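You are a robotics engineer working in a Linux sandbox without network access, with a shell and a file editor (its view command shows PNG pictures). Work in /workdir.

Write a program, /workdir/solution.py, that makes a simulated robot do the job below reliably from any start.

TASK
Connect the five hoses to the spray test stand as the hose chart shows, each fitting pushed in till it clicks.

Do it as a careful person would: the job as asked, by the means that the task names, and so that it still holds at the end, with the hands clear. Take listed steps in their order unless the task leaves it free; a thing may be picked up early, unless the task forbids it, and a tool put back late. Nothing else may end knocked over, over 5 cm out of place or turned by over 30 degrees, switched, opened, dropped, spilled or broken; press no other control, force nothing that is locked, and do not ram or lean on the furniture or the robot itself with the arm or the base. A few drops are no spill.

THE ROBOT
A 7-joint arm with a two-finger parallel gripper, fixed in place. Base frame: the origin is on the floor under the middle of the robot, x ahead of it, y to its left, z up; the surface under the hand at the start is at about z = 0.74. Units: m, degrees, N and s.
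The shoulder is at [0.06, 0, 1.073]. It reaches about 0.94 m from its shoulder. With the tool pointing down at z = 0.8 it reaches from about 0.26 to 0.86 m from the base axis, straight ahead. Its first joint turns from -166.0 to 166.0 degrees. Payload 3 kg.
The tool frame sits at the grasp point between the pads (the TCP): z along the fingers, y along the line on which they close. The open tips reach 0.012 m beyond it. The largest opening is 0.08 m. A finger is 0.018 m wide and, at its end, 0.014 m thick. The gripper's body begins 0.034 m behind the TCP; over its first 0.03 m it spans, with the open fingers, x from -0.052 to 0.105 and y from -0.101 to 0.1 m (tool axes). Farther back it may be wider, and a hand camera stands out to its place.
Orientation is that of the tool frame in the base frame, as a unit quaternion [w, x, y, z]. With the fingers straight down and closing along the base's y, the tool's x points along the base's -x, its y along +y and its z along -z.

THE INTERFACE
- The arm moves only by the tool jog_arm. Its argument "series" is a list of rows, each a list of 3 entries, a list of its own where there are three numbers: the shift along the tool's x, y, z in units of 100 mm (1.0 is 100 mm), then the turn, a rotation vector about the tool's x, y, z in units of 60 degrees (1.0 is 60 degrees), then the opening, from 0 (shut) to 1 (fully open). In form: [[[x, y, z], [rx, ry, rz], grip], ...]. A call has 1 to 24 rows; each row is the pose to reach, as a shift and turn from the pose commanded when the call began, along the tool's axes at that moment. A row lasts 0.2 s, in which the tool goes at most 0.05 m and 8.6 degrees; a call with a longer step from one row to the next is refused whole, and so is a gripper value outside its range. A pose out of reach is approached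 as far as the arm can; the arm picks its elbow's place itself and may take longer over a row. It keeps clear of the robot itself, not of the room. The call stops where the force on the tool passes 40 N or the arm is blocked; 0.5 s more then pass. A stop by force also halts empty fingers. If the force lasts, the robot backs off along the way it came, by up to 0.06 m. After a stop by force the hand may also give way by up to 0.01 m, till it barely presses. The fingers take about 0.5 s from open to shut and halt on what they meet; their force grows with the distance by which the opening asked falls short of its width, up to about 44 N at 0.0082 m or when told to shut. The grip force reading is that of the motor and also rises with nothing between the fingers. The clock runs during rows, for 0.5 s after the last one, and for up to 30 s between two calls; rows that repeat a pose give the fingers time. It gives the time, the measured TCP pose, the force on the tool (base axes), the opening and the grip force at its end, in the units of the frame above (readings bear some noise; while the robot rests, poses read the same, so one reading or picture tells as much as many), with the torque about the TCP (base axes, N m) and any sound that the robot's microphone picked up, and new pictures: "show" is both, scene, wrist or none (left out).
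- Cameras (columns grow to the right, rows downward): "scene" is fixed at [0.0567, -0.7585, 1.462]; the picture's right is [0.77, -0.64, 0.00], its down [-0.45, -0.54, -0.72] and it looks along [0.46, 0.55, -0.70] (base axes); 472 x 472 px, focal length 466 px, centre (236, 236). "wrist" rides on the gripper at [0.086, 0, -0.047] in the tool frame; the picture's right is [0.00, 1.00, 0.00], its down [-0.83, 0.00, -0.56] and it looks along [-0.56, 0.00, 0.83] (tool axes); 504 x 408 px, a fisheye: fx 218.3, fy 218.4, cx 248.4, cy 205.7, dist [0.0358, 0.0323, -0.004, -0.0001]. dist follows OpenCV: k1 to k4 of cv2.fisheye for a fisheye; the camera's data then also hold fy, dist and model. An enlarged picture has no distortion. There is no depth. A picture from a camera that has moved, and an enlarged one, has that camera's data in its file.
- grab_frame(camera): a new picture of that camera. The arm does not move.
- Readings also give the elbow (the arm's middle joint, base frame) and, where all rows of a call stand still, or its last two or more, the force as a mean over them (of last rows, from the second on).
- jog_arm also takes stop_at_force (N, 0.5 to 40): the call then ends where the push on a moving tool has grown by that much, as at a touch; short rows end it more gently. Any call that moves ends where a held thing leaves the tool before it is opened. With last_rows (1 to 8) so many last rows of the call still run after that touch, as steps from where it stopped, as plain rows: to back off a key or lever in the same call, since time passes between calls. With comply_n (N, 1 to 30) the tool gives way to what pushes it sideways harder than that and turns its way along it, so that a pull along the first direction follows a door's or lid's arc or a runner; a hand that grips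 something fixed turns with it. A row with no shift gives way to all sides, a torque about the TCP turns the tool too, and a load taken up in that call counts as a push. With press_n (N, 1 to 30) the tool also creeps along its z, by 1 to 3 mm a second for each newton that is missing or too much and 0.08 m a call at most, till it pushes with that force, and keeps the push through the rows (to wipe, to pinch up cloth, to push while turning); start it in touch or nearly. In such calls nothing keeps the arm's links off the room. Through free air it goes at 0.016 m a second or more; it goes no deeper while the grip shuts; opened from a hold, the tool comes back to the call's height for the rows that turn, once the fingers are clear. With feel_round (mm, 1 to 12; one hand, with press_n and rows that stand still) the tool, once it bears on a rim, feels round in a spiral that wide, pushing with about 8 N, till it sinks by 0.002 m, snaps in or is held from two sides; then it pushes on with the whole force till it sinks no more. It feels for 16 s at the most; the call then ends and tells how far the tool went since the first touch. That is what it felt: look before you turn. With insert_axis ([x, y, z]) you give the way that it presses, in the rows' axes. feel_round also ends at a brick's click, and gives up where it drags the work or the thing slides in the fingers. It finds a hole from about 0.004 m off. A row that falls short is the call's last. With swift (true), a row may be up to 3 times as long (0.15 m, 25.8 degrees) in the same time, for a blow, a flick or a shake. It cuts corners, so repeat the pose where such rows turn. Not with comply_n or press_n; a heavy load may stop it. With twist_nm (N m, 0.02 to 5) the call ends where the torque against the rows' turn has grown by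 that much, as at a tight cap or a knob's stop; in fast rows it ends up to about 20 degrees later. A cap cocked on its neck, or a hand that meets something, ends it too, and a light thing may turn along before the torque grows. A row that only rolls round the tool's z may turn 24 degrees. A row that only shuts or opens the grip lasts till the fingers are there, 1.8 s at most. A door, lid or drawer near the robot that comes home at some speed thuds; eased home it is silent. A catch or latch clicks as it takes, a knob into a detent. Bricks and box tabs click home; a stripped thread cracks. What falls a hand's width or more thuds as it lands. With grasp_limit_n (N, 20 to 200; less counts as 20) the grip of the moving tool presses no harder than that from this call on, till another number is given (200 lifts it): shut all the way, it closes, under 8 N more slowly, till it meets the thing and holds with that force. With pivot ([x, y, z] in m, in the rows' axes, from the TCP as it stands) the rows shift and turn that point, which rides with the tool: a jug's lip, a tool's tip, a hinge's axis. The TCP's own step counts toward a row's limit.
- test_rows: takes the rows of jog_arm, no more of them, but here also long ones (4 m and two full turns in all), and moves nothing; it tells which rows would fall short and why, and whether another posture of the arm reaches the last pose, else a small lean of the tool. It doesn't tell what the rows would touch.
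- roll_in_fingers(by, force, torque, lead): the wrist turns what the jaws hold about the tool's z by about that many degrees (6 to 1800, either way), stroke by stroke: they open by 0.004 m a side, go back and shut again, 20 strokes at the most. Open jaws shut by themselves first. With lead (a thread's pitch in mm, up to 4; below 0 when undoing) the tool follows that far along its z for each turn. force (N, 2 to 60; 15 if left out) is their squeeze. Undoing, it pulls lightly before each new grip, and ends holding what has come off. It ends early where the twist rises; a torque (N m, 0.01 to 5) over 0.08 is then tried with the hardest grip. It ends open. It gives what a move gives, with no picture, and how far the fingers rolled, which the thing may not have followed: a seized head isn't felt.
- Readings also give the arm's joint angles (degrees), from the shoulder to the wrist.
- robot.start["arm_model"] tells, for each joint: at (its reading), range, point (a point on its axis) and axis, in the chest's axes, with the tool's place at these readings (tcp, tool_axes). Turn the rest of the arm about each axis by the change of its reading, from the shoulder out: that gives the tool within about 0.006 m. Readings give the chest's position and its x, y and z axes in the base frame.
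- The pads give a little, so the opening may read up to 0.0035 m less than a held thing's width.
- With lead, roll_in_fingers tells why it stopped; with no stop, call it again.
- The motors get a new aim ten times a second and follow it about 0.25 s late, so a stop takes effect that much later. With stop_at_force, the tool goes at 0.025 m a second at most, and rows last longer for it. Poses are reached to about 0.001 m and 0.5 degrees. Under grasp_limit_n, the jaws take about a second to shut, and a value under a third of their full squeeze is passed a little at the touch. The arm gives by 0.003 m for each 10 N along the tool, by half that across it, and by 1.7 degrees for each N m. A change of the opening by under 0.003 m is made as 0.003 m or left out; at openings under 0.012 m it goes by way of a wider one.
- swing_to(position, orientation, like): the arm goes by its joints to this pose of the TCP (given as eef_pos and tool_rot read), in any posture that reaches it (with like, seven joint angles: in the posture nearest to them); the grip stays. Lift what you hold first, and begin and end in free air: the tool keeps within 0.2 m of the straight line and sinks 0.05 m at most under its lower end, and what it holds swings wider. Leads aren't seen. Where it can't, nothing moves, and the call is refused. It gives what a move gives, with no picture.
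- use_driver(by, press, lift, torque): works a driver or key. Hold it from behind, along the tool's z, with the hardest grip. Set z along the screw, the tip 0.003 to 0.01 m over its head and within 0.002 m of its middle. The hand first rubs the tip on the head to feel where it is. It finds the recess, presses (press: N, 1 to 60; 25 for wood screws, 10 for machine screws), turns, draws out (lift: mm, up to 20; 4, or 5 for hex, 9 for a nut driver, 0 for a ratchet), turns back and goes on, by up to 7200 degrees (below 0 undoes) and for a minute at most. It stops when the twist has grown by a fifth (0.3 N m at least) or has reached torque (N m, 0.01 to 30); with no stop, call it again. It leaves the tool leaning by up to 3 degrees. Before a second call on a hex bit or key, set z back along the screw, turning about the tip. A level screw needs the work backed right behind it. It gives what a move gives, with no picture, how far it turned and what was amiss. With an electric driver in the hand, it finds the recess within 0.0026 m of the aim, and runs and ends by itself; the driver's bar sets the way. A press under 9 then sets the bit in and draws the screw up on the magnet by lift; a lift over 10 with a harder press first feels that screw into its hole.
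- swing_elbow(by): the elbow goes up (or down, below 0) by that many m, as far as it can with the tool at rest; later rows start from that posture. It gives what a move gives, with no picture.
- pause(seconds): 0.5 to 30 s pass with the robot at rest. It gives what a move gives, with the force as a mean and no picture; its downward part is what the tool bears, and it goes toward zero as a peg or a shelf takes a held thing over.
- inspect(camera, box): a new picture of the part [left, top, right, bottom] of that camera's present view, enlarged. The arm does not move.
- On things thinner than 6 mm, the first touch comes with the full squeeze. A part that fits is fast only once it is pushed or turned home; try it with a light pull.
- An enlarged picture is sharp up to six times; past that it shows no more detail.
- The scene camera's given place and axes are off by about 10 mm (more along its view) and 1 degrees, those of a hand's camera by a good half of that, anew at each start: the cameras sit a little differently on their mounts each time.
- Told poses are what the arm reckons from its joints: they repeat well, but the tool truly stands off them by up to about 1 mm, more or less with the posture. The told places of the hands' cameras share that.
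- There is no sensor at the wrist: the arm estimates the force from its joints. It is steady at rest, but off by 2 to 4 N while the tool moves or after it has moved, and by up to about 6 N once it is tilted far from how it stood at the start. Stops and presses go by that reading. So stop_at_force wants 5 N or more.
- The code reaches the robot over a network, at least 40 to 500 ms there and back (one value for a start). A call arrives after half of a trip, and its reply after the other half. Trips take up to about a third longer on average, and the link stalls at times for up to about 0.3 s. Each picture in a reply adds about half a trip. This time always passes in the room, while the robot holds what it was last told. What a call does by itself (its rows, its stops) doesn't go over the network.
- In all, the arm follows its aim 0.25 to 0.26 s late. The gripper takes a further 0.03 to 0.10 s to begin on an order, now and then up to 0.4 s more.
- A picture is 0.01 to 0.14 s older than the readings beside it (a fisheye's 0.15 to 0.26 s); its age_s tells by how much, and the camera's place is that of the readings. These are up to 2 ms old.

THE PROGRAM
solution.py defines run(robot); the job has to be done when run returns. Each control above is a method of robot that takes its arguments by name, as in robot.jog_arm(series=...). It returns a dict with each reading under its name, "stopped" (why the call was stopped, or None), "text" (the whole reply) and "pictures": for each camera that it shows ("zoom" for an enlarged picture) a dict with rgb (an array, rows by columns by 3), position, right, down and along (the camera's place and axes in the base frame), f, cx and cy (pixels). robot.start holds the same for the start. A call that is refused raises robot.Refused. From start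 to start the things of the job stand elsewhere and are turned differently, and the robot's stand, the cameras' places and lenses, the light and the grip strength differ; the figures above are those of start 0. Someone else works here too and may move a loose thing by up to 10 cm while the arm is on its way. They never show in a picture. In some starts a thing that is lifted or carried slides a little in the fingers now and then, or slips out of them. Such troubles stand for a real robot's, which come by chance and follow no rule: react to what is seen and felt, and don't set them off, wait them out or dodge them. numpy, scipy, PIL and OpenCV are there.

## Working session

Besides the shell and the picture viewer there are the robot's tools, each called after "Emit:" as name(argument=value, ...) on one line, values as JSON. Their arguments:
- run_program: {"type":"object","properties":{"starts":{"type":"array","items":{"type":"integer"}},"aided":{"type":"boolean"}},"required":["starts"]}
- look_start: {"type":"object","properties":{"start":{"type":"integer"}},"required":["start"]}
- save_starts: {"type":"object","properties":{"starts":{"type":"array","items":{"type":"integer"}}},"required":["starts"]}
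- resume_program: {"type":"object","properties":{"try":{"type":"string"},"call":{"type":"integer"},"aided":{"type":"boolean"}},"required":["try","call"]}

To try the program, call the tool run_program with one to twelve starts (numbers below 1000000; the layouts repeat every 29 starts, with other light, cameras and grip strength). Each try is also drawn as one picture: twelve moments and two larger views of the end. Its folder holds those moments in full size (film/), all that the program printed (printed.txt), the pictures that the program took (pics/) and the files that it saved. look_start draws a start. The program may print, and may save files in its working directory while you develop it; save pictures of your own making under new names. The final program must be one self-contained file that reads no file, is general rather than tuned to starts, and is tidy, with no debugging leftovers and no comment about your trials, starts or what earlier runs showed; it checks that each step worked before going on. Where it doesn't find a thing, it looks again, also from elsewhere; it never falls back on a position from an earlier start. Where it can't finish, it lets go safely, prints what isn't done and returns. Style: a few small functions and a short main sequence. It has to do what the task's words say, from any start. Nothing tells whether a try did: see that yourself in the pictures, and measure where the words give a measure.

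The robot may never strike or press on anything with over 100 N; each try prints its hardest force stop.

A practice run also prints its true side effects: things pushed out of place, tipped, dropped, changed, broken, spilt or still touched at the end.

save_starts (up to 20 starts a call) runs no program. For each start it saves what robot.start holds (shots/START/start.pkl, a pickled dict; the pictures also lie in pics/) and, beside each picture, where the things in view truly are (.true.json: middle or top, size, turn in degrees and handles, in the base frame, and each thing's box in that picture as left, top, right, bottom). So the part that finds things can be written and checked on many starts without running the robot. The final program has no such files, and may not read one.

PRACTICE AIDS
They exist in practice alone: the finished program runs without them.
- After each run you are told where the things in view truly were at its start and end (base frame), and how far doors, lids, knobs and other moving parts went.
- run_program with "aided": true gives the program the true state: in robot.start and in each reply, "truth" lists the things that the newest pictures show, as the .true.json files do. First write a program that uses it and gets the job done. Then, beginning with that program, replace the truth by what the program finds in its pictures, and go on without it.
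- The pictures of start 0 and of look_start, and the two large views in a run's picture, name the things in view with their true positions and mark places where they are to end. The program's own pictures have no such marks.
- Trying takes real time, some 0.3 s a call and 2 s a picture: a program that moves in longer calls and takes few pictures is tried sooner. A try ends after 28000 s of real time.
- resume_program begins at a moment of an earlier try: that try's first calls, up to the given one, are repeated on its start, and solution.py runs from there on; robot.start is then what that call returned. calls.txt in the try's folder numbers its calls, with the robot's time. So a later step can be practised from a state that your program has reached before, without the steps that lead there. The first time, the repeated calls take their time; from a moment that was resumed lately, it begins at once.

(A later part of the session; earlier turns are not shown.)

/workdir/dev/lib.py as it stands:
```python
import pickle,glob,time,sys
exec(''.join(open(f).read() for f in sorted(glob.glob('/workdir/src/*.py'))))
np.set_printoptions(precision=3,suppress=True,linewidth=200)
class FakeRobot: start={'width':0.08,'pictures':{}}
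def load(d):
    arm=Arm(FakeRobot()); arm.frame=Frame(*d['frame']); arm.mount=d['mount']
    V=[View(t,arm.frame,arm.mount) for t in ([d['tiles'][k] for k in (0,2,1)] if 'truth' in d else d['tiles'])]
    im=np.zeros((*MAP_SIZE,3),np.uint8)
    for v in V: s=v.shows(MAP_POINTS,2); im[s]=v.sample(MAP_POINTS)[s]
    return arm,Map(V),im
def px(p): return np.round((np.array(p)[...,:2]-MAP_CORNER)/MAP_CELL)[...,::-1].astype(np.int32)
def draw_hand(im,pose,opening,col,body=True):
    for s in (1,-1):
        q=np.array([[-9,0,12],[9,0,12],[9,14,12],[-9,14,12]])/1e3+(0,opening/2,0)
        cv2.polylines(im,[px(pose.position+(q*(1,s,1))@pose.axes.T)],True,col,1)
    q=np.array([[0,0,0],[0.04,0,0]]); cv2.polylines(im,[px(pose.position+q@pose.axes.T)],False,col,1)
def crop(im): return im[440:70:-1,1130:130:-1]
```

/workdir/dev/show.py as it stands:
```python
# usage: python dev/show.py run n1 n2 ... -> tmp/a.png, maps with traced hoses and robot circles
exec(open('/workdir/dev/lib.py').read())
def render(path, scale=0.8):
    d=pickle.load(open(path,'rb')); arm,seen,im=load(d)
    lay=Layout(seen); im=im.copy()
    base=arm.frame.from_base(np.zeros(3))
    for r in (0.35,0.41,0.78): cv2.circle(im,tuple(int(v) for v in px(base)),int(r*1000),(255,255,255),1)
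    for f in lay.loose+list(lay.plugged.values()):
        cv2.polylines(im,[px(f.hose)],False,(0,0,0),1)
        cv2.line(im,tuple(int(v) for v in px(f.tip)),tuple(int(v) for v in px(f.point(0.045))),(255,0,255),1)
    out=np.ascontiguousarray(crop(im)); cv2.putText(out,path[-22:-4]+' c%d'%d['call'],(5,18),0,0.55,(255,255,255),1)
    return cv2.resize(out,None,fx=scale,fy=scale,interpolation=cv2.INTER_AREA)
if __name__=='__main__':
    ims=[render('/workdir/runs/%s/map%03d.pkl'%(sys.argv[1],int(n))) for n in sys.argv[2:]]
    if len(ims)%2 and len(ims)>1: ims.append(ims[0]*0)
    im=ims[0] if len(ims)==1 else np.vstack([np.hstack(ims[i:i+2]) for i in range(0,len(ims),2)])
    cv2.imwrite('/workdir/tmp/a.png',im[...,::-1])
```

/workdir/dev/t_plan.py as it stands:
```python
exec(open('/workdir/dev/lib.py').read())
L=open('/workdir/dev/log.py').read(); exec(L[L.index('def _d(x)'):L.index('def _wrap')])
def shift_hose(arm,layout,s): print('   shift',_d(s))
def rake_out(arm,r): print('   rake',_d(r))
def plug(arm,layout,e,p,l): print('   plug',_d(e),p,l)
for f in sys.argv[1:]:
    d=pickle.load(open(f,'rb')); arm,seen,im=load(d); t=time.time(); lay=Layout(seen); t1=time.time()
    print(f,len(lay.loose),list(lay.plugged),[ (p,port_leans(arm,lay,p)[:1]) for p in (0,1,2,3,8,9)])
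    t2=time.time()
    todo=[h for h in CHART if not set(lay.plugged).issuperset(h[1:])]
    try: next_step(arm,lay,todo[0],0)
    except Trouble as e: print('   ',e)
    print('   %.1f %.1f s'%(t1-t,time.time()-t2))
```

```bash
cd /workdir; ls runs | tail -30; cut -c1-260 runs/020_start16/log.txt | head -150
```

```text
011_start16
011_start20
011_start24
011_start29
012_start12
012_start13
012_start14
012_start15
012_start2
012_start3
012_start4
012_start5
012_start6
012_start7
012_start9
013_start1
013_start14
014_start14
015_start1
016_start14
017_start14
018_start14
019_start10
019_start11
019_start16
019_start20
019_start29
019_start8
020_start16
020_start29
  29    47      jog_arm P(-269.7,-339.7,12.9|0,0,0) F [1. 2. 2.] w0.0 row 16: changed by as much as was asked; the comma 
  29    47 table 0.7405 seen 0.7396
  29    47 survey [ 0.5806 -0.0204  0.7405] -0.10 [-0.0043  0.0052  0.0068  0.0026 -0.0131 -0.002 ]
  36    54 LAYOUT 2 plugged  loose g(-117,-222,-100) g(-59,75,79) b(-51,-616,-91) b(-43,-153,88) r(-103,-284,94) r(-82,-668,-85) y(-71,-23,88) y(-126,-18,79) y(-240,-519,-106) y(-74,-536,-91)
  36    54 shift_hose yellow(-126,-18,h79,f0.88) s31 t0 k0 c0.05 -> P(-305.0,-594.0,13.0|-90,0,0)
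  48    78      hang P(-160.8,-195.6,444.9|79,0,0) w14.6 [([-73, -44, 8], 90), ([-73, -515, 8], 90), ([-159, -187, 439], 90), ([-183, -300, 22], 0)]
  59   100 LAYOUT 4 plugged  loose g(-116,-222,-100) g(-58,75,79) b(-42,-153,88) b(-50,-617,-91) r(-102,-285,94) r(-82,-668,-85) y(-244,-237,12) y(-70,-23,88) y(-73,-536,-91) y(-302,-629,-70)
  59   100 shift_hose green(-116,-222,h-100,f0.92) s31 t0 k0 c0.05 -> P(-43.0,310.0,13.0|0,0,0)
  69   122      hang P(-105.5,-154.1,203.3|-100,0,0) w14.6 [([-74, 7, 20], 31), ([-107, -164, 198], 90)]
  80   141 LAYOUT 6 plugged  loose g(-250,160,-126) g(-9,311,8) b(-43,-153,88) b(-51,-616,-91) r(-103,-284,94) r(-82,-668,-85) y(-244,-237,12) y(-71,-23,88) y(-73,-536,-91) y(-302,-629,-69)
  80   141 shift_hose red(-103,-284,h94,f0.92) s60 t0 k0 c0.13 -> P(8.0,130.0,13.0|0,0,0)
  92   166      hang P(-98.7,-407.5,262.3|90,0,0) w4.8 [([-102, -368, 256], 88), ([-88, -576, 21], 28)]
 103   185 LAYOUT 8 plugged  loose g(-251,161,-128) g(-9,311,8) b(-43,-153,88) b(-51,-616,-91) r(-263,-18,-130) r(69,126,-1) y(-70,-23,88) y(-244,-237,12) y(-73,-536,-91) y(-302,-629,-69)
 103   185 rake_out yellow(-73,-536,h-91,f0.82) s60 t0 k0 P(-55.6,-478.5,15.7|0,25,0) P(-115.0,-478.5,15.7|0,25,0)
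 118   211 LAYOUT 10 plugged  loose g(-251,159,-126) g(-9,312,8) b(-43,-153,88) b(-51,-616,-91) r(-263,-18,-130) r(69,130,4) y(-245,-237,12) y(-71,-26,88) y(-125,-535,-94) y(-302,-629,-69)
 118   211 shift_hose yellow(-125,-535,h-94,f0.84) s31 t0 k0 c0.08 -> P(-245.0,-694.0,13.0|-90,0,0)
 129   234      hang P(-112.8,-352.3,443.8|-94,0,0) w14.6 [([-103, -246, 23], 1), ([-114, -362, 438], 90), ([-312, -610, 8], 90), ([-267, -242, 8], 90)]
 140   253 LAYOUT 12 plugged  loose g(-250,160,-127) g(-8,311,7) b(-43,-153,87) b(-51,-616,-91) r(-263,-17,-130) r(69,126,-1) y(-140,-260,38) y(-244,-237,11) y(-246,-724,-91) y(-302,-629,-69)
 140   253 shift_hose yellow(-246,-724,h-91,f0.84) s31 t0 k0 c0.09 -> P(-245.0,-669.0,13.0|-90,0,0)
 150   276      hang P(-240.5,-543.0,444.8|-91,0,0) w14.6 [([-222, -420, 23], 8), ([-241, -552, 440], 94), ([-312, -610, 8], 90), ([-267, -242, 8], 90)]
 161   295 LAYOUT 14 plugged  loose g(-251,160,-127) g(-9,312,8) b(-43,-153,88) b(-51,-616,-91) r(-263,-18,-130) r(69,126,-1) y(-245,-234,13) y(-193,-376,-10) y(-235,-703,-61) y(-303,-629,-66)
 161   295 shift_hose yellow(-193,-376,h-10,f0.89) s31 t0 k0 c0.09 -> P(-245.0,-544.0,13.0|-90,0,0)
 172   318      hang P(-373.9,-348.6,444.1|-8,0,0) w14.6 [([-365, -350, 439], 90), ([-470, -354, 14], 7), ([-315, -610, 8], 90), ([-268, -238, 8], 90)]
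 183   338 LAYOUT 16 plugged  loose g(-250,160,-125) g(-9,311,8) b(-43,-153,88) b(-51,-616,-91) r(-264,-18,-130) r(69,130,4) y(-240,-576,-112) y(-351,-253,-154) y(-304,-626,-63) y(-249,-233,-5)
 183   338 shift_hose yellow(-240,-576,h-112,f0.86) s31 t0 k0 c0.09 -> P(-265.0,-719.0,13.0|-90,0,0)
 195   363      hang P(-168.6,-408.5,443.8|-112,0,0) w14.6 [([-173, -418, 439], 92), ([-77, -371, 25], 13), ([-315, -608, 8], 90), ([-270, -229, 8], 90)]
 206   381 LAYOUT 18 plugged  loose g(-251,161,-128) g(-9,311,8) b(-43,-153,88) b(-51,-616,-91) r(-264,-18,-130) r(69,130,4) y(-250,-221,21) y(-264,-294,42) y(-266,-755,-81) y(-309,-629,-81)
 206   381 rake_out blue(-43,-153,h88,f0.92) s60 t0 k0 P(-29.5,-213.1,14.4|0,10,0) P(-115.0,-213.1,14.4|0,10,0)
 212   395      jog_arm P(-30.2,-213.4,15.3|0,9,0) F [1. 2. 2.] w0.0 row 7: changed by as much as was asked; the comman 
 223   410 LAYOUT 20 plugged  loose g(-251,159,-126) g(-9,311,7) b(-128,-153,94) b(-47,-607,-84) r(-263,-18,-130) r(70,130,4) y(-265,-293,43) y(-249,-221,21) y(-267,-756,-83) y(-309,-629,-82)
 223   410 shift_hose blue(-128,-153,h94,f0.92) s31 t0 k0 c0.11 -> P(117.0,250.0,13.0|0,0,0)
 234   434      hang P(-116.7,-305.3,386.4|94,0,0) w14.6 [([-117, -296, 381], 90), ([-95, -445, 23], 10)]
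 245   455 LAYOUT 22 plugged  loose g(-255,162,-129) ?(-6,329,18) b(-221,169,-106) b(153,242,-18) r(-264,-16,-130) r(69,126,-1) y(-265,-293,43) y(-249,-221,21) y(-266,-755,-81) y(-309,-630,-82)
 245   455 shift_hose yellow(-309,-630,h-82,f0.69) s209 t0 k0 c0.45 -> P(-245.0,-390.0,13.0|-90,0,0)
 255   476      hang P(-355.4,-377.7,239.7|-97,0,0) w4.8 [([-341, -596, 14], 56), ([-343, -299, 116], 15), ([-315, -608, 8], 90), ([-271, -229, 8], 90)]
 260   488      jog_arm P(-245.1,-390.2,170.5|-90,0,0) F [1. 2. 0.] w39.8 None thud, thud
 265   492 LAYOUT 24 plugged  loose g(-254,162,-129) ?(-6,326,15) b(-221,169,-106) b(153,243,-17) r(-263,-16,-130) r(70,130,4) y(-276,-219,28) y(-310,-612,-54) y(-368,-456,-1) ?(-884,-460,-178)
 265   492 plug yellow(-276,-219,h28,f0.87) 9 (10, -8)
 275   514      hang P(-439.6,-306.8,442.4|28,9,0) w14.6 [([-339, -203, -732], 90), ([-352, -513, -732], 90), ([-506, -337, 8], 2), ([-430, -301, 435], 90)]
 299   556      home True 18.5 [ 0.  -3.3] 6 7 6 10 12 13 14 15 16 18 19 20 20 21 19 24 1 [-1. -7. -4.] j6 53
 307   566 LAYOUT 26 plugged 9y12.0 loose g(-255,162,-130) ?(-6,328,16) b(-221,169,-106) b(153,242,-18) r(-264,-16,-130) r(69,130,4) y(-204,-232,101)
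 307   566 plug yellow(-204,-232,h101,f0.90) 6 (0, 0)
 331   613      home True 13.1 [0. 0.] 6 6 8 12 13 16 17 21 17 18 4 [-4. -1. -1.] j6 38
 339   622 LAYOUT 28 plugged 6y12.5 9y12.0 loose g(-203,177,-16) ?(-495,269,163) b(-221,169,-106) b(152,242,-17) r(-264,-16,-130) r(69,130,4)
 339   622 shift_hose red(69,130,h4,f0.84) s60 t0 k0 c0.14 -> P(-3.1,194.4,13.0|15,0,0)
 349   643      hang P(-51.8,130.1,262.2|0,0,0) w4.8 [([-16, 132, 256], 90), ([-205, 65, 20], 33)]
 359   659 LAYOUT 30 plugged 6y13.0 9y12.0 loose g(-255,162,-130) ?(-6,329,17) b(-221,169,-106) b(153,242,-18) r(-269,18,-136) r(54,205,13)
 359   659 shift_hose red(54,205,h13,f0.83) s60 t0 k15 c0.15 -> P(8.0,130.0,13.0|0,0,0)
 369   680      hang P(-55.6,164.0,261.5|31,0,0) w4.8 [([-26, 184, 255], 88), ([-203, 66, 20], 31)]
 379   696 LAYOUT 32 plugged 6y12.0 9y12.0 loose g(-255,162,-130) ?(-6,328,16) b(-221,169,-106) b(152,242,-18) r(-291,29,-144) r(65,126,-1)
 379   696 shift_hose red(-291,29,h-144,f0.88) s79 t0 k0 c0.17 -> P(-22.4,189.2,13.0|15,0,0)
 391   722      hang P(-180.1,102.8,238.8|-151,0,0) w4.8 [([-19, 144, 19], 38), ([-234, 77, 216], 74)]
 402   744 LAYOUT 34 plugged 6y13.0 9y12.0 loose g(-255,162,-130) ?(-7,328,17) b(-221,169,-106) b(153,242,-17) r(-149,-31,-81) r(59,210,11)
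 402   744 plug red(-149,-31,h-81,f0.92) 8 (0, 0)
 414   768      hang P(-164.8,77.5,295.5|-83,0,0) w14.6 [([-164, 68, 290], 90), ([-119, 205, 21], 26)]
 432   801      home True 11.9 [ 0.2 -1. ] 5 7 9 11 13 16 17 17 17 17 5 [-5. -2. -3.] j6 50
 440   810 LAYOUT 36 plugged 6y12.0 8r12.0 9y12.0 loose g(-256,162,-130) ?(-6,328,17) b(-221,169,-106) b(153,242,-18) r(-157,-255,88)
 440   810 plug red(-157,-255,h88,f0.93) 5 (0, 0)
 466   856      home True 12.7 [-0.6  0. ] 7 8 10 12 15 17 20 18 17 18 5 [-6.  1. -1.] j6 33
 474   865 LAYOUT 38 plugged 5r13.0 6y13.0 8r12.0 9y12.0 loose g(-255,162,-129) ?(-6,330,18) b(-221,169,-106) b(153,242,-18)
 474   865 shift_hose blue(153,242,h-18,f0.86) s60 t0 k15 c0.15 -> P(88.0,130.0,13.0|0,0,0)
 486   889      hang P(-8.0,272.3,352.7|-2,0,0) w4.8 [([28, 271, 345], 83), ([-153, 235, 21], 25)]
 497   907 LAYOUT 40 plugged 5r12.5 6y12.0 8r12.0 9y12.0 loose g(-256,162,-130) g(-9,321,13) b(-181,241,88) b(147,138,24)
 497   907 shift_hose blue(147,138,h24,f0.87) s60 t0 k0 c0.14 -> P(88.0,250.0,13.0|0,0,0)
 507   929      hang P(-8.2,89.9,353.4|17,0,0) w4.8 [([25, 98, 346], 84), ([-123, 120, 20], 30)]
 518   948 LAYOUT 42 plugged 5r13.0 6y13.0 8r12.5 9y12.5 loose g(-256,162,-130) g(-9,321,13) b(-193,98,-106) b(148,242,-25)
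 518   948 shift_hose blue(-193,98,h-106,f0.89) s31 t0F k0 c0.13 -> P(117.0,190.0,13.0|180,0,0)
 521   956 PRINT Setback: the fitting is no longer where it was
 526   961 LAYOUT 44 plugged 5r12.5 6y12.5 8r12.0 9y12.0 loose g(-256,163,-129) g(-9,321,13) b(-200,101,-108) b(150,248,-22)
 526   961 shift_hose blue(-200,101,h-108,f0.89) s60 t0F k0 c0.17 -> P(74.2,175.1,13.0|195,0,0)
 537   984      hang P(-155.8,264.2,353.1|74,0,0) w4.8 [([-43, 305, 21], 26), ([-166, 224, 346], 86)]
 548  1006 LAYOUT 46 plugged 5r12.0 6y12.0 8r12.0 9y12.0 loose g(-9,321,13) g(-256,163,-130) b(-189,233,94) b(137,193,34)
 548  1006 plug blue(-189,233,h94,f0.92) 7 (18, 0)
 558  1027      hang P(-179.3,81.4,382.7|94,17,0) w14.6 [([-181, 93, 376], 91), ([-109, 11, 22], 23)]
 576  1062      home True 12.4 [ 0.2 -0.7] 5 4 7 10 12 14 17 14 14 18 3 [-4. -3. -2.] j6 32
 584  1072 LAYOUT 48 plugged 5r13.0 6y12.5 7b13.0 8r12.0 9y12.5 loose g(-256,162,-130) g(-8,322,13) b(-163,-121,88)
 584  1072 plug blue(-163,-121,h88,f0.92) 3 (10, 0)
 610  1119      home True 12.4 [-0.2 -0.1] 4 5 8 11 13 15 18 16 16 17 5 [-6.  1. -0.] j6 15
 618  1128 LAYOUT 50 plugged 3b12.5 5r12.5 6y12.5 7b13.0 8r12.0 9y12.0 loose g(-257,162,-130) g(-9,321,13)
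 618  1128 shift_hose green(-9,321,h13,f0.84) s60 t0 k15 c0.12 -> P(-72.0,250.0,13.0|0,0,0)
 628  1148      hang P(-86.3,298.2,170.6|35,0,0) w4.8 [([-216, 197, 18], 40), ([-58, 320, 163], 84)]
 638  1164 LAYOUT 52 plugged 3b12.5 5r13.0 6y12.0 7b13.0 8r12.0 9y12.0 loose g(-288,144,-145) g(-13,251,6)
 638  1164 shift_hose green(-13,251,h6,f0.86) s60 t0 k-15 c0.12 -> P(-80.4,313.7,13.0|15,0,0)
 648  1184      hang P(-97.3,253.0,170.8|-9,0,0) w4.8 [([-245, 205, 18], 42), ([-61, 249, 165], 87)]
 658  1200 LAYOUT 54 plugged 3b12.0 5r12.5 6y12.5 7b12.5 8r12.0 9y12.0 loose g(-279,176,-141) g(-23,329,20)
 658  1200 shift_hose green(-279,176,h-141,f0.88) s60 t0 k-15 c0.13 -> P(-72.0,150.0,13.0|0,0,0)
 670  1224      hang P(-212.3,227.9,171.0|-157,0,0) w4.8 [([-250, 210, 164], 85), ([-77, 303, 20], 35)]
 681  1244 LAYOUT 56 plugged 3b12.5 5r12.5 6y12.0 7b13.0 8r12.0 9y12.0 loose g(-213,-9,-98) g(-7,150,-1)
 681  1244 plug green(-213,-9,h-98,f0.90) 2 (10, 0)
 693  1269      hang P(-204.3,61.7,202.0|-98,9,0) w14.6 [([-106, 161, 19], 38), ([-207, 49, 195], 90)]
 706  1294      home True 10.3 [ 0.2 -0.7] 5 8 12 15 17 15 15 0 [-0.  2.  0.] j6 29
 714  1303 LAYOUT 58 plugged 2g12.0 3b12.5 5r12.5 6y12.5 7b12.5 8r12.0 9y12.0 loose g(-127,29,88)
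 714  1303 shift_hose green(-127,29,h88,f0.92) s31 t0 k0 c0.04 -> P(-166.7,-31.7,13.0|110,0,0)
 734  1338 LAYOUT 60 plugged 2g12.0 3b12.5 5r12.5 6y12.5 7b12.5 8r12.0 9y12.0 loose g(-180,4,103)
 734  1338 shift_hose green(-180,4,h103,f0.91) s31 t0 k0 c0.04 -> P(-147.5,10.4,13.0|103,0,0)
 753  1372 LAYOUT 62 plugged 2g12.0 3b12.0 5r12.5 6y12.0 7b12.0 8r12.0 9y12.0 loose g(-150,20,95)
 753  1372 shift_hose green(-150,20,h95,f0.92) s31 t0 k0 c0.04 -> P(-157.2,-45.7,13.0|103,0,0)
 773  1407 LAYOUT 64 plugged 2g12.0 3b12.0 5r12.5 6y12.0 7b12.0 8r12.0 9y12.0 loose g(-185,7,111)
 773  1407 shift_hose green(-185,7,h111,f0.92) s31 t0 k0 c0.04 -> P(-166.5,-59.3,13.0|112,0,0)
 793  1443 LAYOUT 66 plugged 2g12.0 3b12.5 5r12.5 6y12.5 7b13.0 8r12.0 9y12.5 loose g(-200,-2,118)
 793  1443 shift_hose green(-200,-2,h118,f0.92) s31 t0 k0 c0.04 -> P(-166.5,-59.3,13.0|112,0,0)
 812  1478 LAYOUT 68 plugged 2g12.0 3b12.0 5r12.0 6y12.0 7b12.5 8r12.0 9y12.0 loose g(-200,-2,118)
 812  1478 shift_hose green(-200,-2,h118,f0.92) s31 t0 k0 c0.03 -> P(-166.5,-59.3,13.0|112,0,0)
 831  1512 LAYOUT 70 plugged 2g12.0 3b12.0 5r12.5 6y12.0 7b12.5 8r12.0 9y12.0 loose g(-201,-2,118)
 831  1512 shift_hose green(-201,-2,h118,f0.91) s31 t0 k0 c0.05 -> P(-147.5,10.4,13.0|103,0,0)
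 849  1545 LAYOUT 72 plugged 2g12.0 3b12.0 5r12.5 6y12.5 7b13.0 8r12.0 9y12.5 loose g(-149,22,96)
 849  1545 shift_hose green(-149,22,h96,f0.91) s31 t0 k0 c0.04 -> P(-157.2,-45.7,13.0|103,0,0)
 868  1579 LAYOUT 74 plugged 2g12.0 3b12.5 5r12.5 6y12.5 7b12.5 8r12.0 9y12.0 loose g(-184,7,111)
 868  1579 shift_hose green(-184,7,h111,f0.92) s31 t0 k0 c0.03 -> P(-157.2,-45.7,13.0|103,0,0)
 887  1614 LAYOUT 76 plugged 2g12.5 3b13.0 5r13.0 6y13.0 7b13.0 8r12.5 9y12.5 loose g(-183,7,111)
 887  1614 shift_hose green(-183,7,h111,f0.92) s31 t0 k0 c0.04 -> P(-147.5,10.4,13.0|103,0,0)
 905  1646 LAYOUT 78 plugged 2g12.0 3b13.0 5r13.0 6y12.5 7b13.0 8r12.0 9y12.0 loose g(-148,23,96)
 905  1646 shift_hose green(-148,23,h96,f0.92) s31 t0 k0 c0.04 -> P(-157.2,-45.7,13.0|103,0,0)
 925  1681 LAYOUT 80 plugged 2g12.0 3b13.0 5r13.0 6y13.0 7b13.0 8r12.5 9y12.5 loose g(-184,7,112)
 925  1681 shift_hose green(-184,7,h112,f0.92) s31 t0 k0 c0.04 -> P(-157.2,-45.7,13.0|103,0,0)
 945  1714 LAYOUT 82 plugged 2g12.0 3b13.0 5r13.0 6y13.0 7b13.0 8r12.0 9y13.0 loose g(-184,7,111)
 945  1714 shift_hose green(-184,7,h111,f0.92) s31 t0 k0 c0.04 -> P(-157.2,-45.7,13.0|103,0,0)
 965  1748 LAYOUT 84 plugged 2g12.0 3b12.0 5r12.5 6y12.5 7b12.5 8r12.0 9y12.0 loose g(-185,6,112)
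 965  1748 shift_hose green(-185,6,h112,f0.92) s31 t0 k0 c0.04 -> P(-166.5,-59.3,13.0|112,0,0)
 985  1782 LAYOUT 86 plugged 2g12.0 3b12.5 5r12.5 6y12.5 7b12.5 8r12.0 9y12.0 loose g(-199,-3,117)
 985  1782 shift_hose green(-199,-3,h117,f0.92) s60 t0 k0 c0.09 -> P(-128.8,-37.3,13.0|77,0,0)
1003  1814 LAYOUT 88 plugged 2g12.0 3b12.5 5r12.5 6y12.0 7b13.0 8r12.0 9y12.0 loose g(-119,21,81)
1003  1814 shift_hose green(-119,21,h81,f0.91) s31 t0 k0 c0.07 -> P(-157.2,-45.7,13.0|103,0,0)
1021  1847 LAYOUT 90 plugged 2g12.0 3b12.5 5r12.0 6y12.5 7b12.5 8r12.0 9y12.0 loose g(-184,6,111)
1021  1847 shift_hose green(-184,6,h111,f0.91) s31 t0 k0 c0.12 -> P(-157.2,-45.7,13.0|103,0,0)
1041  1881 LAYOUT 92 plugged 2g12.0 3b13.0 5r13.0 6y13.0 7b13.0 8r12.0 9y12.5 loose g(-184,5,111)
1041  1881 shift_hose green(-184,5,h111,f0.92) s31 t0 k0 c0.11 -> P(-187.9,-102.7,13.0|137,0,0)
1060  1916 LAYOUT 94 plugged 2g12.0 3b12.5 5r12.5 6y12.0 7b12.5 8r12.0 9y12.0 loose g(-245,-45,139)
1060  1916 shift_hose green(-245,-45,h139,f0.93) s31 t10 k0 c0.10 -> P(-199.4,-148.7,14.4|163,10,0)
1080  1955 LAYOUT 96 plugged 2g12.0 3b13.0 5r13.0 6y12.5 7b13.0 8r12.0 9y12.5 loose g(-277,-109,162)
1080  1955 shift_hose green(-277,-109,h162,f0.93) s69 t0 k-15 c0.10 -> P(-146.1,-56.1,13.0|102,0,0)
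1099  1991 LAYOUT 98 plugged 2g12.0 3b12.5 5r13.0 6y12.0 7b13.0 8r12.5 9y12.0 loose g(-161,10,99)
1099  1991 shift_hose green(-161,10,h99,f0.92) s31 t10 k0 c0.11 -> P(-218.7,-84.0,14.4|145,10,0)
1117  2027 LAYOUT 100 plugged 2g12.0 3b12.5 5r12.5 6y12.0 7b13.0 8r12.0 9y12.0 loose g(-251,-59,139)
1117  2027 shift_hose green(-251,-59,h139,f0.93) s31 t10 k0 c0.09 -> P(-166.7,-31.7,14.4|110,10,0)
1135  2061 LAYOUT 102 plugged 2g12.0 3b12.5 5r12.5 6y12.5 7b13.0 8r12.0 9y12.0 loose g(-177,1,103)
1135  2061 shift_hose green(-177,1,h103,f0.92) s31 t-10 k0 c0.11 -> P(-213.9,-127.3,14.4|156,-10,0)
1153  2098 LAYOUT 104 plugged 2g12.0 3b12.5 5r12.5 6y12.5 7b13.0 8r12.0 9y12.0 loose g(-272,-96,157)
1153  2098 shift_hose green(-272,-96,h157,f0.93) s69 t0 k-15 c0.13 -> P(-151.9,-95.4,13.0|112,0,0)
1172  2134 LAYOUT 106 plugged 2g12.0 3b13.0 5r12.5 6y12.5 7b13.0 8r12.0 9y12.0 loose g(-202,-9,117)
1172  2134 shift_hose green(-202,-9,h117,f0.92) s31 t0 k0 c0.10 -> P(-196.0,-77.0,13.0|133,0,0)
1190  2167 LAYOUT 108 plugged 2g12.0 3b12.5 5r13.0 6y13.0 7b13.0 8r12.0 9y12.5 loose g(-234,-36,130)
1190  2167 shift_hose green(-234,-36,h130,f0.92) s60 t-10 k-15 c0.15 -> P(-204.1,-131.8,14.4|159,-10,0)
1209  2205 LAYOUT 110 plugged 2g12.0 3b13.0 5r13.0 6y13.0 7b13.0 8r12.0 9y12.0 loose g(-272,-99,154)
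1209  2205 shift_hose green(-272,-99,h154,f0.93) s69 t0 k-15 c0.15 -> P(-115.0,-5.9,13.0|89,0,0)
1229  2246 LAYOUT 112 plugged 2g12.0 3b12.0 5r12.5 6y12.0 7b12.0 8r12.0 9y12.0 loose g(-118,41,88)
1229  2246 shift_hose green(-118,41,h88,f0.90) s89 t0 k0 c0.12 -> P(-170.3,-117.8,13.0|145,0,0)
1247  2281 LAYOUT 114 plugged 2g12.0 3b12.5 5r12.5 6y12.5 7b12.5 8r12.0 9y12.0 loose g(-257,-58,146)
1247  2281 shift_hose green(-257,-58,h146,f0.92) s60 t0 k-15 c0.11 -> P(-189.3,-152.5,13.0|164,0,0)
1267  2319 LAYOUT 116 plugged 2g12.0 3b12.5 5r13.0 6y12.5 7b13.0 8r12.0 9y12.0 loose g(-277,-105,160)
```

```bash
cd /workdir; ls runs/020_start16 | head -30; python dev/t_plan.py runs/020_start16/map058.pkl runs/020_start16/map030.pkl runs/020_start29/map002.pkl; python dev/show.py 020_start16 2 8 22 58
```

```text
calls.txt
film
film.png
log.txt
map001.pkl
map002.pkl
map004.pkl
map006.pkl
map008.pkl
map010.pkl
map012.pkl
map014.pkl
map016.pkl
map018.pkl
map020.pkl
map022.pkl
map024.pkl
map026.pkl
map028.pkl
map030.pkl
map032.pkl
map034.pkl
map036.pkl
map038.pkl
map040.pkl
map042.pkl
map044.pkl
map046.pkl
map048.pkl
map050.pkl
runs/020_start16/map058.pkl 1 [2, 3, 5, 6, 7, 8, 9] [(0, [(10, 0)]), (1, [(26, 0)]), (2, [(10, 0)]), (3, [(10, 0)]), (8, [(0, 0)]), (9, [])]
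   shift green(-127,29,h88,f0.92) s31 t0 k0 c0.04 -> P(-157.2,-45.7,13.0|103,0,0)
   0.7 0.0 s
runs/020_start16/map030.pkl 6 [6, 9] [(0, [(10, 0)]), (1, [(26, 0)]), (2, [(10, 0)]), (3, [(10, 0)]), (8, [(0, 0)]), (9, [])]
   shift red(54,205,h13,f0.83) s60 t0 k15 c0.15 -> P(8.0,130.0,13.0|0,0,0)
   0.8 0.1 s
runs/020_start29/map002.pkl 10 [] [(0, [(10, 0)]), (1, [(26, 0)]), (2, [(10, 0)]), (3, [(10, 0)]), (8, [(0, 0)]), (9, [(0, 0)])]
   shift yellow(-161,-54,h79,f0.89) s31 t0 k0 c0.08 -> P(-305.0,-719.0,13.0|-90,0,0)
   0.9 0.2 s
```

View /workdir/tmp/all.png

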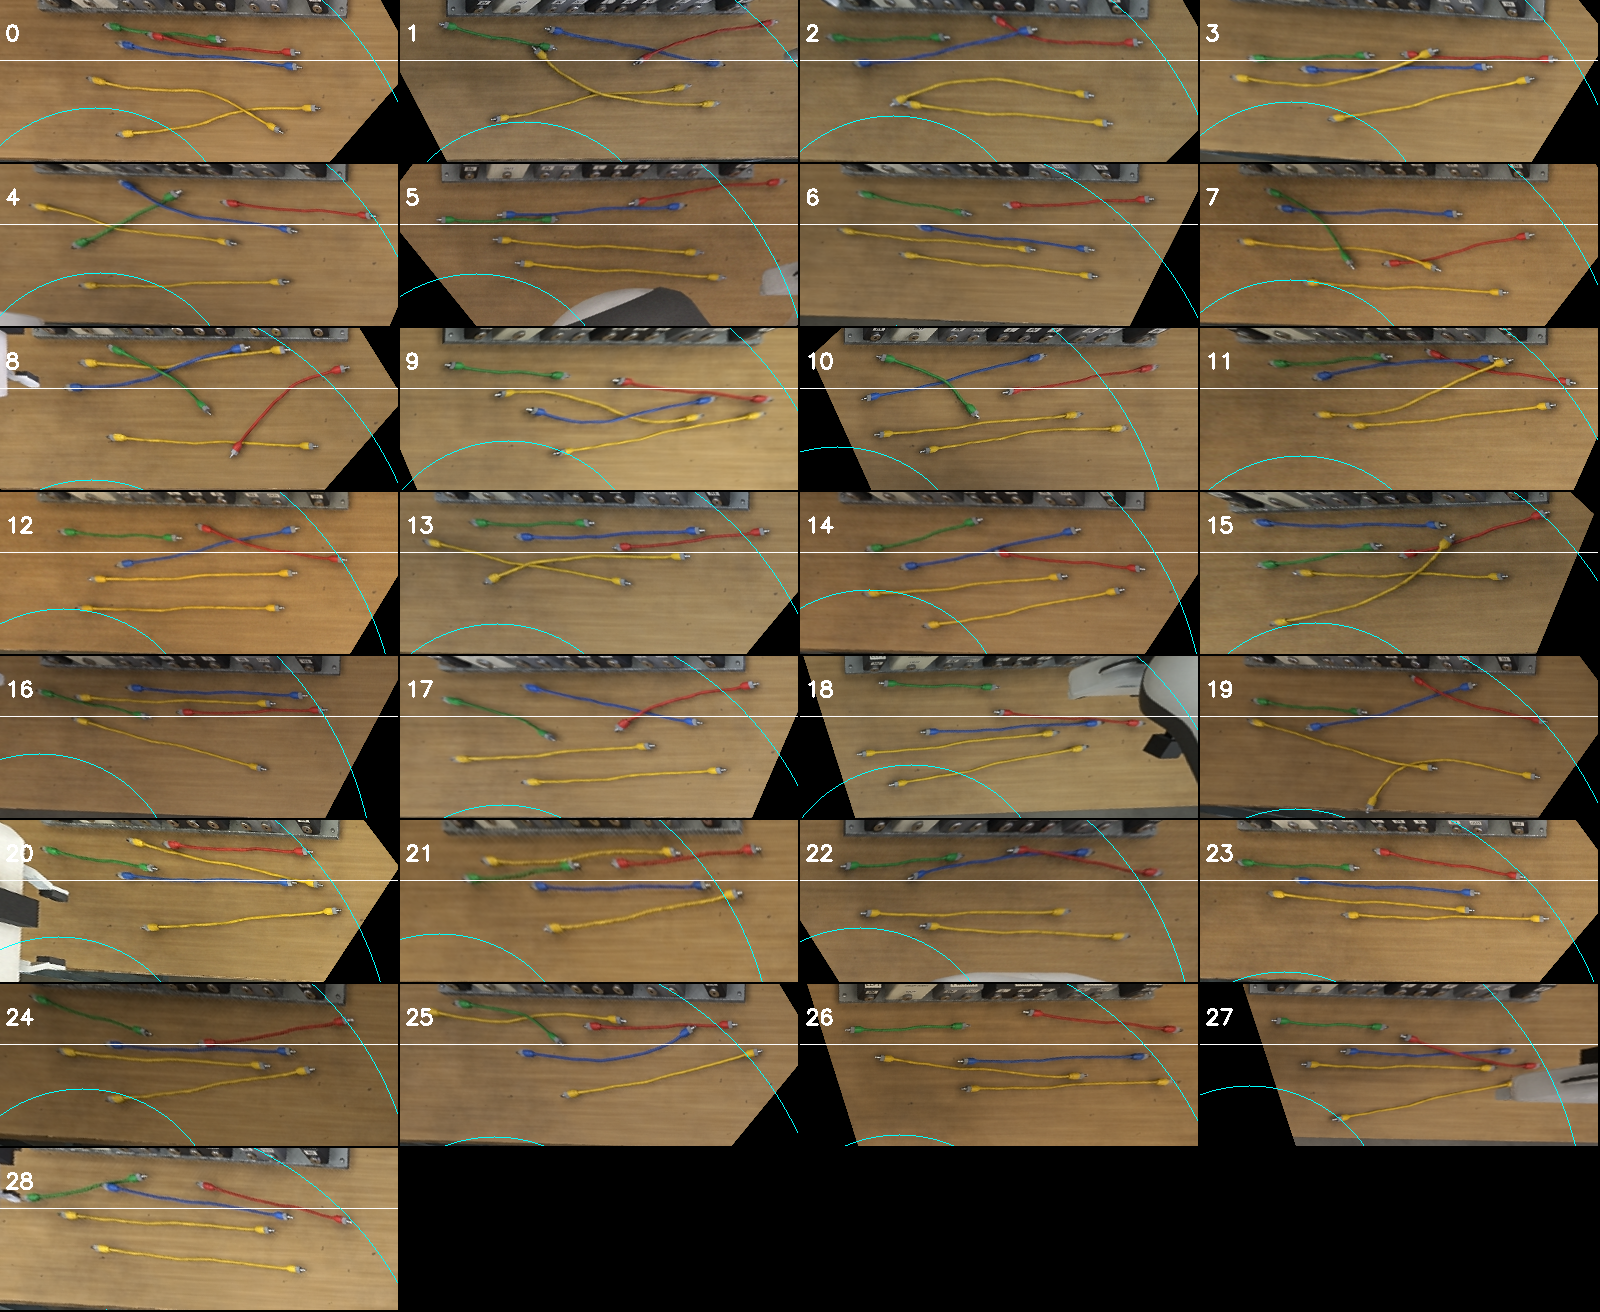

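View /workdir/tmp/a.png

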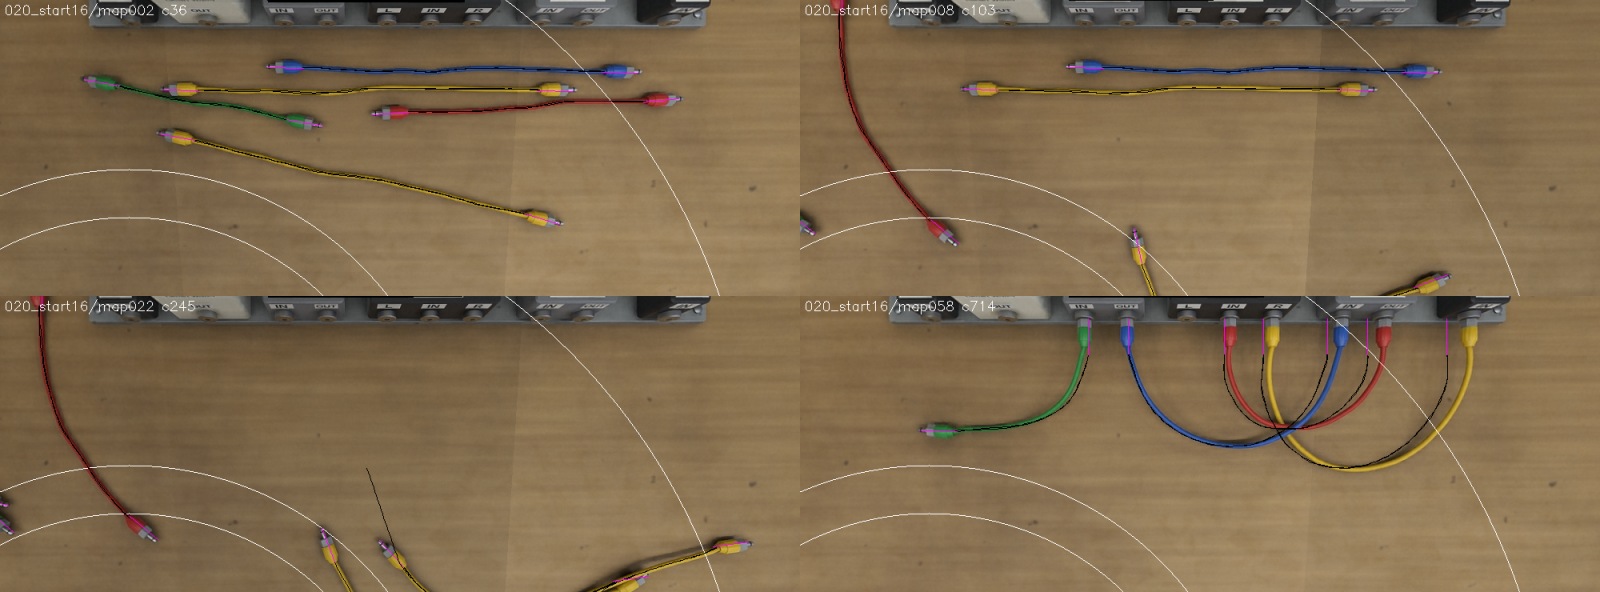

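```bash
cd /workdir; cut -c1-230 runs/020_start29/log.txt | grep -v "hang P" | head -90
```

```text
  29    46      jog_arm P(-89.8,-80.2,12.5|0,0,0) F [-1.  2. -0.] w0.0 row 17: changed by as much as was asked; the comma 
  29    46 table 0.7398 seen 0.7393
  29    46 survey [0.5788 0.0808 0.7398] 0.09 [-0.0038 -0.0045  0.0095 -0.0002  0.007   0.0157]
  36    52 LAYOUT 2 plugged  loose g(-59,-396,-95) g(-30,-94,84) b(-73,-124,81) b(-122,-585,-96) r(-49,-198,80) r(-86,-579,-91) y(-161,-54,79) y(-300,-128,100) y(-284,-542,-115) y(-222,-634,-91)
  36    52 shift_hose yellow(-161,-54,h79,f0.89) s31 t0 k0 c0.08 -> P(-305.0,-719.0,13.0|-90,0,0)
  57    97 LAYOUT 4 plugged  loose g(-59,-396,-95) g(-30,-93,85) b(-73,-124,81) b(-123,-585,-96) r(-49,-197,81) r(-86,-579,-92) y(-300,-128,100) y(-222,-632,-91) y(-324,-742,-113) y(-282,-335,140)
  57    97 shift_hose blue(-123,-585,h-96,f0.92) s60 t0 k0 c0.09 -> P(88.0,310.0,13.0|0,0,0)
  79   142 LAYOUT 6 plugged  loose g(-30,-94,84) g(-59,-395,-96) b(146,305,-8) b(-249,195,-121) r(-49,-198,81) r(-85,-579,-92) y(-300,-128,99) y(-222,-632,-91) y(-324,-745,-111) y(-282,-335,141)
  79   142 shift_hose red(-85,-579,h-92,f0.92) s60 t-10 k-30 c0.23 -> P(8.0,130.0,14.4|0,-10,0)
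 100   184 LAYOUT 8 plugged  loose g(-54,-396,-93) g(-29,-93,84) b(-249,195,-121) b(146,306,-7) r(-235,-38,-114) r(65,130,-1) y(-300,-128,100) y(-222,-633,-91) y(-325,-745,-111) y(-278,-329,131)
 100   184 rake_out green(-54,-396,h-93,f0.94) s60 t0 k0 P(-35.5,-337.3,15.7|0,25,0) P(-115.0,-337.3,15.7|0,25,0)
 117   212 LAYOUT 10 plugged  loose g(-29,-112,64) g(-134,-395,-98) b(-249,195,-121) b(146,307,-7) r(-235,-38,-113) r(65,130,-1) y(-300,-128,100) y(-324,-742,-112) y(-222,-634,-91) y(-282,-335,141)
 117   212 shift_hose green(-134,-395,h-98,f0.93) s31 t0 k0 c0.10 -> P(-52.4,201.2,13.0|15,0,0)
 140   253 LAYOUT 12 plugged  loose g(-239,15,-123) g(-23,214,22) b(146,306,-8) b(-249,196,-121) r(-237,-37,-114) r(65,130,-1) y(-300,-128,100) y(-222,-632,-91) y(-324,-744,-111) y(-276,-328,127)
 140   253 plug yellow(-300,-128,h100,f0.88) 9 (26, 0)
 154   292 PRINT Setback: a pose is out of reach
 164   305 LAYOUT 14 plugged  loose g(-239,15,-123) g(-23,214,22) b(146,306,-8) b(-250,196,-123) r(-238,-37,-114) r(65,130,-1) y(-306,-303,174) y(-323,-746,-125) y(-80,-661,-99) y(-258,-306,133)
 164   305 shift_hose yellow(-306,-303,h174,f0.88) s31 t0F k0 c0.08 -> P(-305.0,-594.0,13.0|90,0,0)
 187   352 LAYOUT 16 plugged  loose g(-239,15,-123) g(-23,214,22) b(146,305,-9) b(-249,195,-121) r(-237,-37,-114) r(65,130,-1) y(-257,-305,132) y(-299,-626,-96) y(-322,-746,-125) ?(-416,-165,141)
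 187   352 plug yellow(-322,-746,h-125,f0.82) 9 (12, 0)
 202   394      jog_arm P(-29.4,-629.8,43.1|0,12,0) F [-2. -0.  0.] w14.4 row 8: changed by as much as was asked; the comman 
 216   410      home True 12.6 [-0.   0.4] 4 6 7 9 10 13 16 18 19 22 19 18 22 3 [-3. -6. -4.] j6 36
 224   418 LAYOUT 18 plugged 9y13.5 loose g(-239,15,-123) g(-24,214,22) b(146,306,-8) b(-249,196,-121) r(-237,-36,-114) r(65,130,-1) y(-148,-208,88) y(-287,-627,-100) ?(-412,-160,133)
 224   418 plug yellow(-148,-208,h88,f0.90) 6 (0, 0)
 229   429      jog_arm P(-149.3,-240.0,29.5|87,0,0) F [-0. -0. -0.] w24.4 None thud, thud
 249   465      home True 12.4 [-0.3 -0.4] 5 8 11 12 15 17 16 15 17 6 [-6. -0. -5.] j6 31
 257   473 LAYOUT 20 plugged 6y12.0 9y12.5 loose g(-239,14,-123) g(-24,214,22) b(146,305,-8) b(-249,195,-121) r(-238,-36,-115) r(65,130,-1)
 257   473 shift_hose red(65,130,h-1,f0.85) s60 t0 k15 c0.18 -> P(8.0,250.0,13.0|0,0,0)
 278   511 LAYOUT 22 plugged 6y12.0 9y12.5 loose g(-239,15,-121) g(-24,215,23) b(-249,195,-121) b(146,305,-8) r(-226,72,-111) r(65,249,-1)
 278   511 shift_hose red(65,249,h-1,f0.83) s60 t0 k15 c0.18 -> P(8.0,150.0,13.0|0,0,0)
 300   549 LAYOUT 24 plugged 6y12.0 9y12.5 loose g(-239,15,-121) g(-24,215,23) b(-249,195,-121) b(146,306,-8) r(-313,110,-168) r(66,149,-1)
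 300   549 shift_hose red(-313,110,h-168,f0.86) s60 t0 k-15 c0.19 -> P(8.0,250.0,13.0|0,0,0)
 322   595 LAYOUT 26 plugged 6y12.0 9y12.5 loose g(-239,15,-121) g(-24,215,23) b(146,305,-8) b(-249,195,-121) r(-147,90,-80) r(67,245,-18)
 322   595 shift_hose red(67,245,h-18,f0.84) s60 t0 k15 c0.17 -> P(8.0,130.0,13.0|0,0,0)
 344   635 LAYOUT 28 plugged 6y12.0 9y12.5 loose g(-240,16,-121) g(-24,217,24) b(-281,216,-145) b(146,305,-10) r(-313,130,-175) r(68,126,-6)
 344   635 shift_hose red(68,126,h-6,f0.85) s60 t0 k15 c0.21 -> P(8.0,270.0,13.0|0,0,0)
 365   673 LAYOUT 30 plugged 6y12.0 9y12.5 loose g(-240,16,-121) g(-24,217,24) b(-281,216,-145) b(145,305,-10) r(-260,119,-129) r(64,266,-5)
 365   673 shift_hose red(-260,119,h-129,f0.86) s60 t0 k-15 c0.19 -> P(8.0,130.0,13.0|0,0,0)
 388   719 LAYOUT 32 plugged 6y12.0 9y12.5 loose g(-241,16,-122) g(-26,219,24) b(-281,216,-145) b(146,305,-10) r(51,154,58) r(-89,187,49)
 388   719 plug red(51,154,h58,f0.88) 8 (0, 0)
 416   773      home True 12.6 [-0.  -1.1] 6 6 8 10 13 16 19 18 19 19 4 [-4. -5. -5.] j6 38
 424   782 LAYOUT 34 plugged 6y12.0 8r12.0 9y12.0 loose g(-241,16,-121) g(-26,220,26) b(-281,216,-145) b(146,305,-10) r(-155,-246,87)
 424   782 plug red(-155,-246,h87,f0.93) 5 (0, 0)
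 449   826      home True 12.6 [-0.5 -0.3] 5 4 7 9 10 12 15 13 14 2 [-3. -3. -1.] j6 27
 457   835 LAYOUT 36 plugged 5r12.0 6y12.0 8r12.5 9y12.5 loose g(-241,16,-121) g(-26,220,26) b(-281,216,-145) b(146,305,-10)
 457   835 shift_hose blue(146,305,h-10,f0.85) s60 t0 k15 c0.17 -> P(88.0,130.0,13.0|0,0,0)
 480   878 LAYOUT 38 plugged 5r12.5 6y12.0 8r13.0 9y13.0 loose g(-241,16,-121) g(-26,219,26) b(-206,268,96) b(146,136,13)
 480   878 plug blue(-206,268,h96,f0.88) 7 (0, 0)
 508   935      home True 12.8 [ 0.2 -1.3] 6 6 8 12 13 15 18 15 15 16 3 [-4. -4. -1.] j6 36
 516   944 LAYOUT 40 plugged 5r12.0 6y12.0 7b12.0 8r12.0 9y12.5 loose g(-241,16,-121) g(-26,220,26) b(-170,-127,88)
 516   944 plug blue(-170,-127,h88,f0.92) 3 (10, 0)
 539   987      home True 12.0 [-0.1 -0.9] 4 6 8 11 14 17 13 15 14 2 [-2. -1. -0.] j6 8
 547   996 LAYOUT 42 plugged 3b11.0 5r12.0 6y12.0 7b12.5 8r12.0 9y12.5 loose g(-241,15,-121) g(-26,219,26)
 547   996 shift_hose green(-26,219,h26,f0.85) s60 t0 k15 c0.10 -> P(-72.0,310.0,13.0|0,0,0)
 567  1032 LAYOUT 44 plugged 3b11.5 5r12.0 6y12.0 7b12.5 8r12.5 9y12.5 loose g(-13,318,7) g(-268,178,-136)
 567  1032 shift_hose green(-268,178,h-136,f0.82) s60 t0 k0 c0.10 -> P(-72.0,250.0,13.0|0,0,0)
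 589  1076 LAYOUT 46 plugged 3b11.5 5r12.0 6y12.0 7b12.0 8r12.0 9y12.5 loose g(-209,78,-106) g(-7,258,8)
 589  1076 shift_hose green(-209,78,h-106,f0.89) s60 t0F k0 c0.12 -> P(-72.0,190.0,13.0|180,0,0)
 609  1114 LAYOUT 48 plugged 3b11.5 5r12.0 6y12.0 7b12.0 8r12.5 9y13.0 loose g(-195,373,99) g(-2,174,-10)
 609  1114 plug green(-195,373,h99,f0.88) 2 (10, 0)
 637  1168      home True 12.6 [-0.2 -1. ] 7 7 8 11 15 17 15 15 16 2 [-3.  0. -1.] j6 11
 645  1176 LAYOUT 50 plugged 2g12.0 3b11.5 5r12.0 6y12.0 7b12.5 8r12.5 9y12.5 loose g(-166,14,103)
 645  1176 shift_hose green(-166,14,h103,f0.92) s31 t0 k0 c0.03 -> P(-157.2,-45.7,13.0|103,0,0)
 665  1210 LAYOUT 52 plugged 2g11.5 3b11.0 5r12.0 6y12.0 7b12.0 8r12.0 9y12.5 loose g(-185,-1,109)
 665  1210 shift_hose green(-185,-1,h109,f0.92) s31 t0 k0 c0.03 -> P(-166.5,-59.3,13.0|112,0,0)
 671  1223      jog_arm P(-174.7,-31.1,12.7|109,0,0) F [0. 1. 1.] w23.6 row 7: changed by as much as was asked; the comman 
 683  1241 LAYOUT 54 plugged 2g12.0 3b11.5 5r12.5 6y12.5 7b12.5 8r12.5 9y13.0 loose g(-205,-12,118)
 683  1241 shift_hose green(-205,-12,h118,f0.92) s31 t0 k0 c0.03 -> P(-162.5,-2.9,13.0|110,0,0)
 703  1276 LAYOUT 56 plugged 2g12.0 3b11.0 5r12.0 6y12.0 7b12.5 8r12.0 9y12.5 loose g(-170,11,103)
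 703  1276 shift_hose green(-170,11,h103,f0.92) s31 t0 k0 c0.03 -> P(-166.5,-59.3,13.0|112,0,0)
 721  1307 LAYOUT 58 plugged 2g12.0 3b12.0 5r12.5 6y12.5 7b13.0 8r13.0 9y13.0 loose g(-206,-11,118)
 721  1307 shift_hose green(-206,-11,h118,f0.92) s31 t0 k0 c0.03 -> P(-162.5,-2.9,13.0|110,0,0)
 739  1340 LAYOUT 60 plugged 2g12.0 3b12.0 5r12.5 6y12.5 7b12.5 8r12.5 9y12.5 loose g(-170,11,103)
 739  1340 shift_hose green(-170,11,h103,f0.92) s31 t0 k0 c0.04 -> P(-166.5,-59.3,13.0|112,0,0)
 757  1371 LAYOUT 62 plugged 2g12.0 3b11.0 5r12.0 6y12.0 7b12.0 8r12.0 9y12.5 loose g(-206,-11,118)
 757  1371 shift_hose green(-206,-11,h118,f0.92) s31 t0 k0 c0.03 -> P(-154.6,-18.0,13.0|102,0,0)
 777  1406 LAYOUT 64 plugged 2g12.0 3b11.5 5r12.0 6y12.0 7b12.5 8r12.5 9y12.5 loose g(-162,13,102)
 777  1406 shift_hose green(-162,13,h102,f0.92) s31 t0 k0 c0.03 -> P(-157.2,-45.7,13.0|103,0,0)
 797  1438 LAYOUT 66 plugged 2g12.0 3b11.5 5r12.0 6y12.0 7b12.5 8r12.5 9y13.0 loose g(-187,0,111)
 797  1438 shift_hose green(-187,0,h111,f0.92) s31 t0 k0 c0.03 -> P(-166.5,-59.3,13.0|112,0,0)
 815  1470 LAYOUT 68 plugged 2g11.0 3b11.0 5r12.0 6y12.0 7b12.0 8r12.0 9y12.5 loose g(-206,-10,118)
 815  1470 shift_hose green(-206,-10,h118,f0.91) s31 t0 k0 c0.03 -> P(-162.5,-2.9,13.0|110,0,0)
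 835  1504 LAYOUT 70 plugged 2g12.0 3b11.5 5r12.0 6y12.0 7b12.0 8r12.0 9y12.5 loose g(-167,16,103)
 835  1504 shift_hose green(-167,16,h103,f0.91) s31 t0 k0 c0.03 -> P(-157.2,-45.7,13.0|103,0,0)
 855  1538 LAYOUT 72 plugged 2g12.0 3b11.5 5r12.0 6y12.0 7b12.0 8r12.5 9y12.5 loose g(-190,1,114)
 855  1538 shift_hose green(-190,1,h114,f0.92) s31 t0 k0 c0.03 -> P(-157.2,-45.7,13.0|103,0,0)
 873  1570 LAYOUT 74 plugged 2g12.0 3b11.5 5r12.0 6y12.0 7b12.5 8r12.5 9y12.5 loose g(-189,2,113)
 873  1570 shift_hose green(-189,2,h113,f0.92) s31 t0 k0 c0.03 -> P(-157.2,-45.7,13.0|103,0,0)
 893  1603 LAYOUT 76 plugged 2g12.0 3b11.5 5r12.0 6y12.0 7b12.0 8r12.0 9y12.5 loose g(-174,-2,99)
 893  1603 shift_hose green(-174,-2,h99,f0.93) s31 t0 k0 c0.05 -> P(-147.5,10.4,13.0|103,0,0)
```

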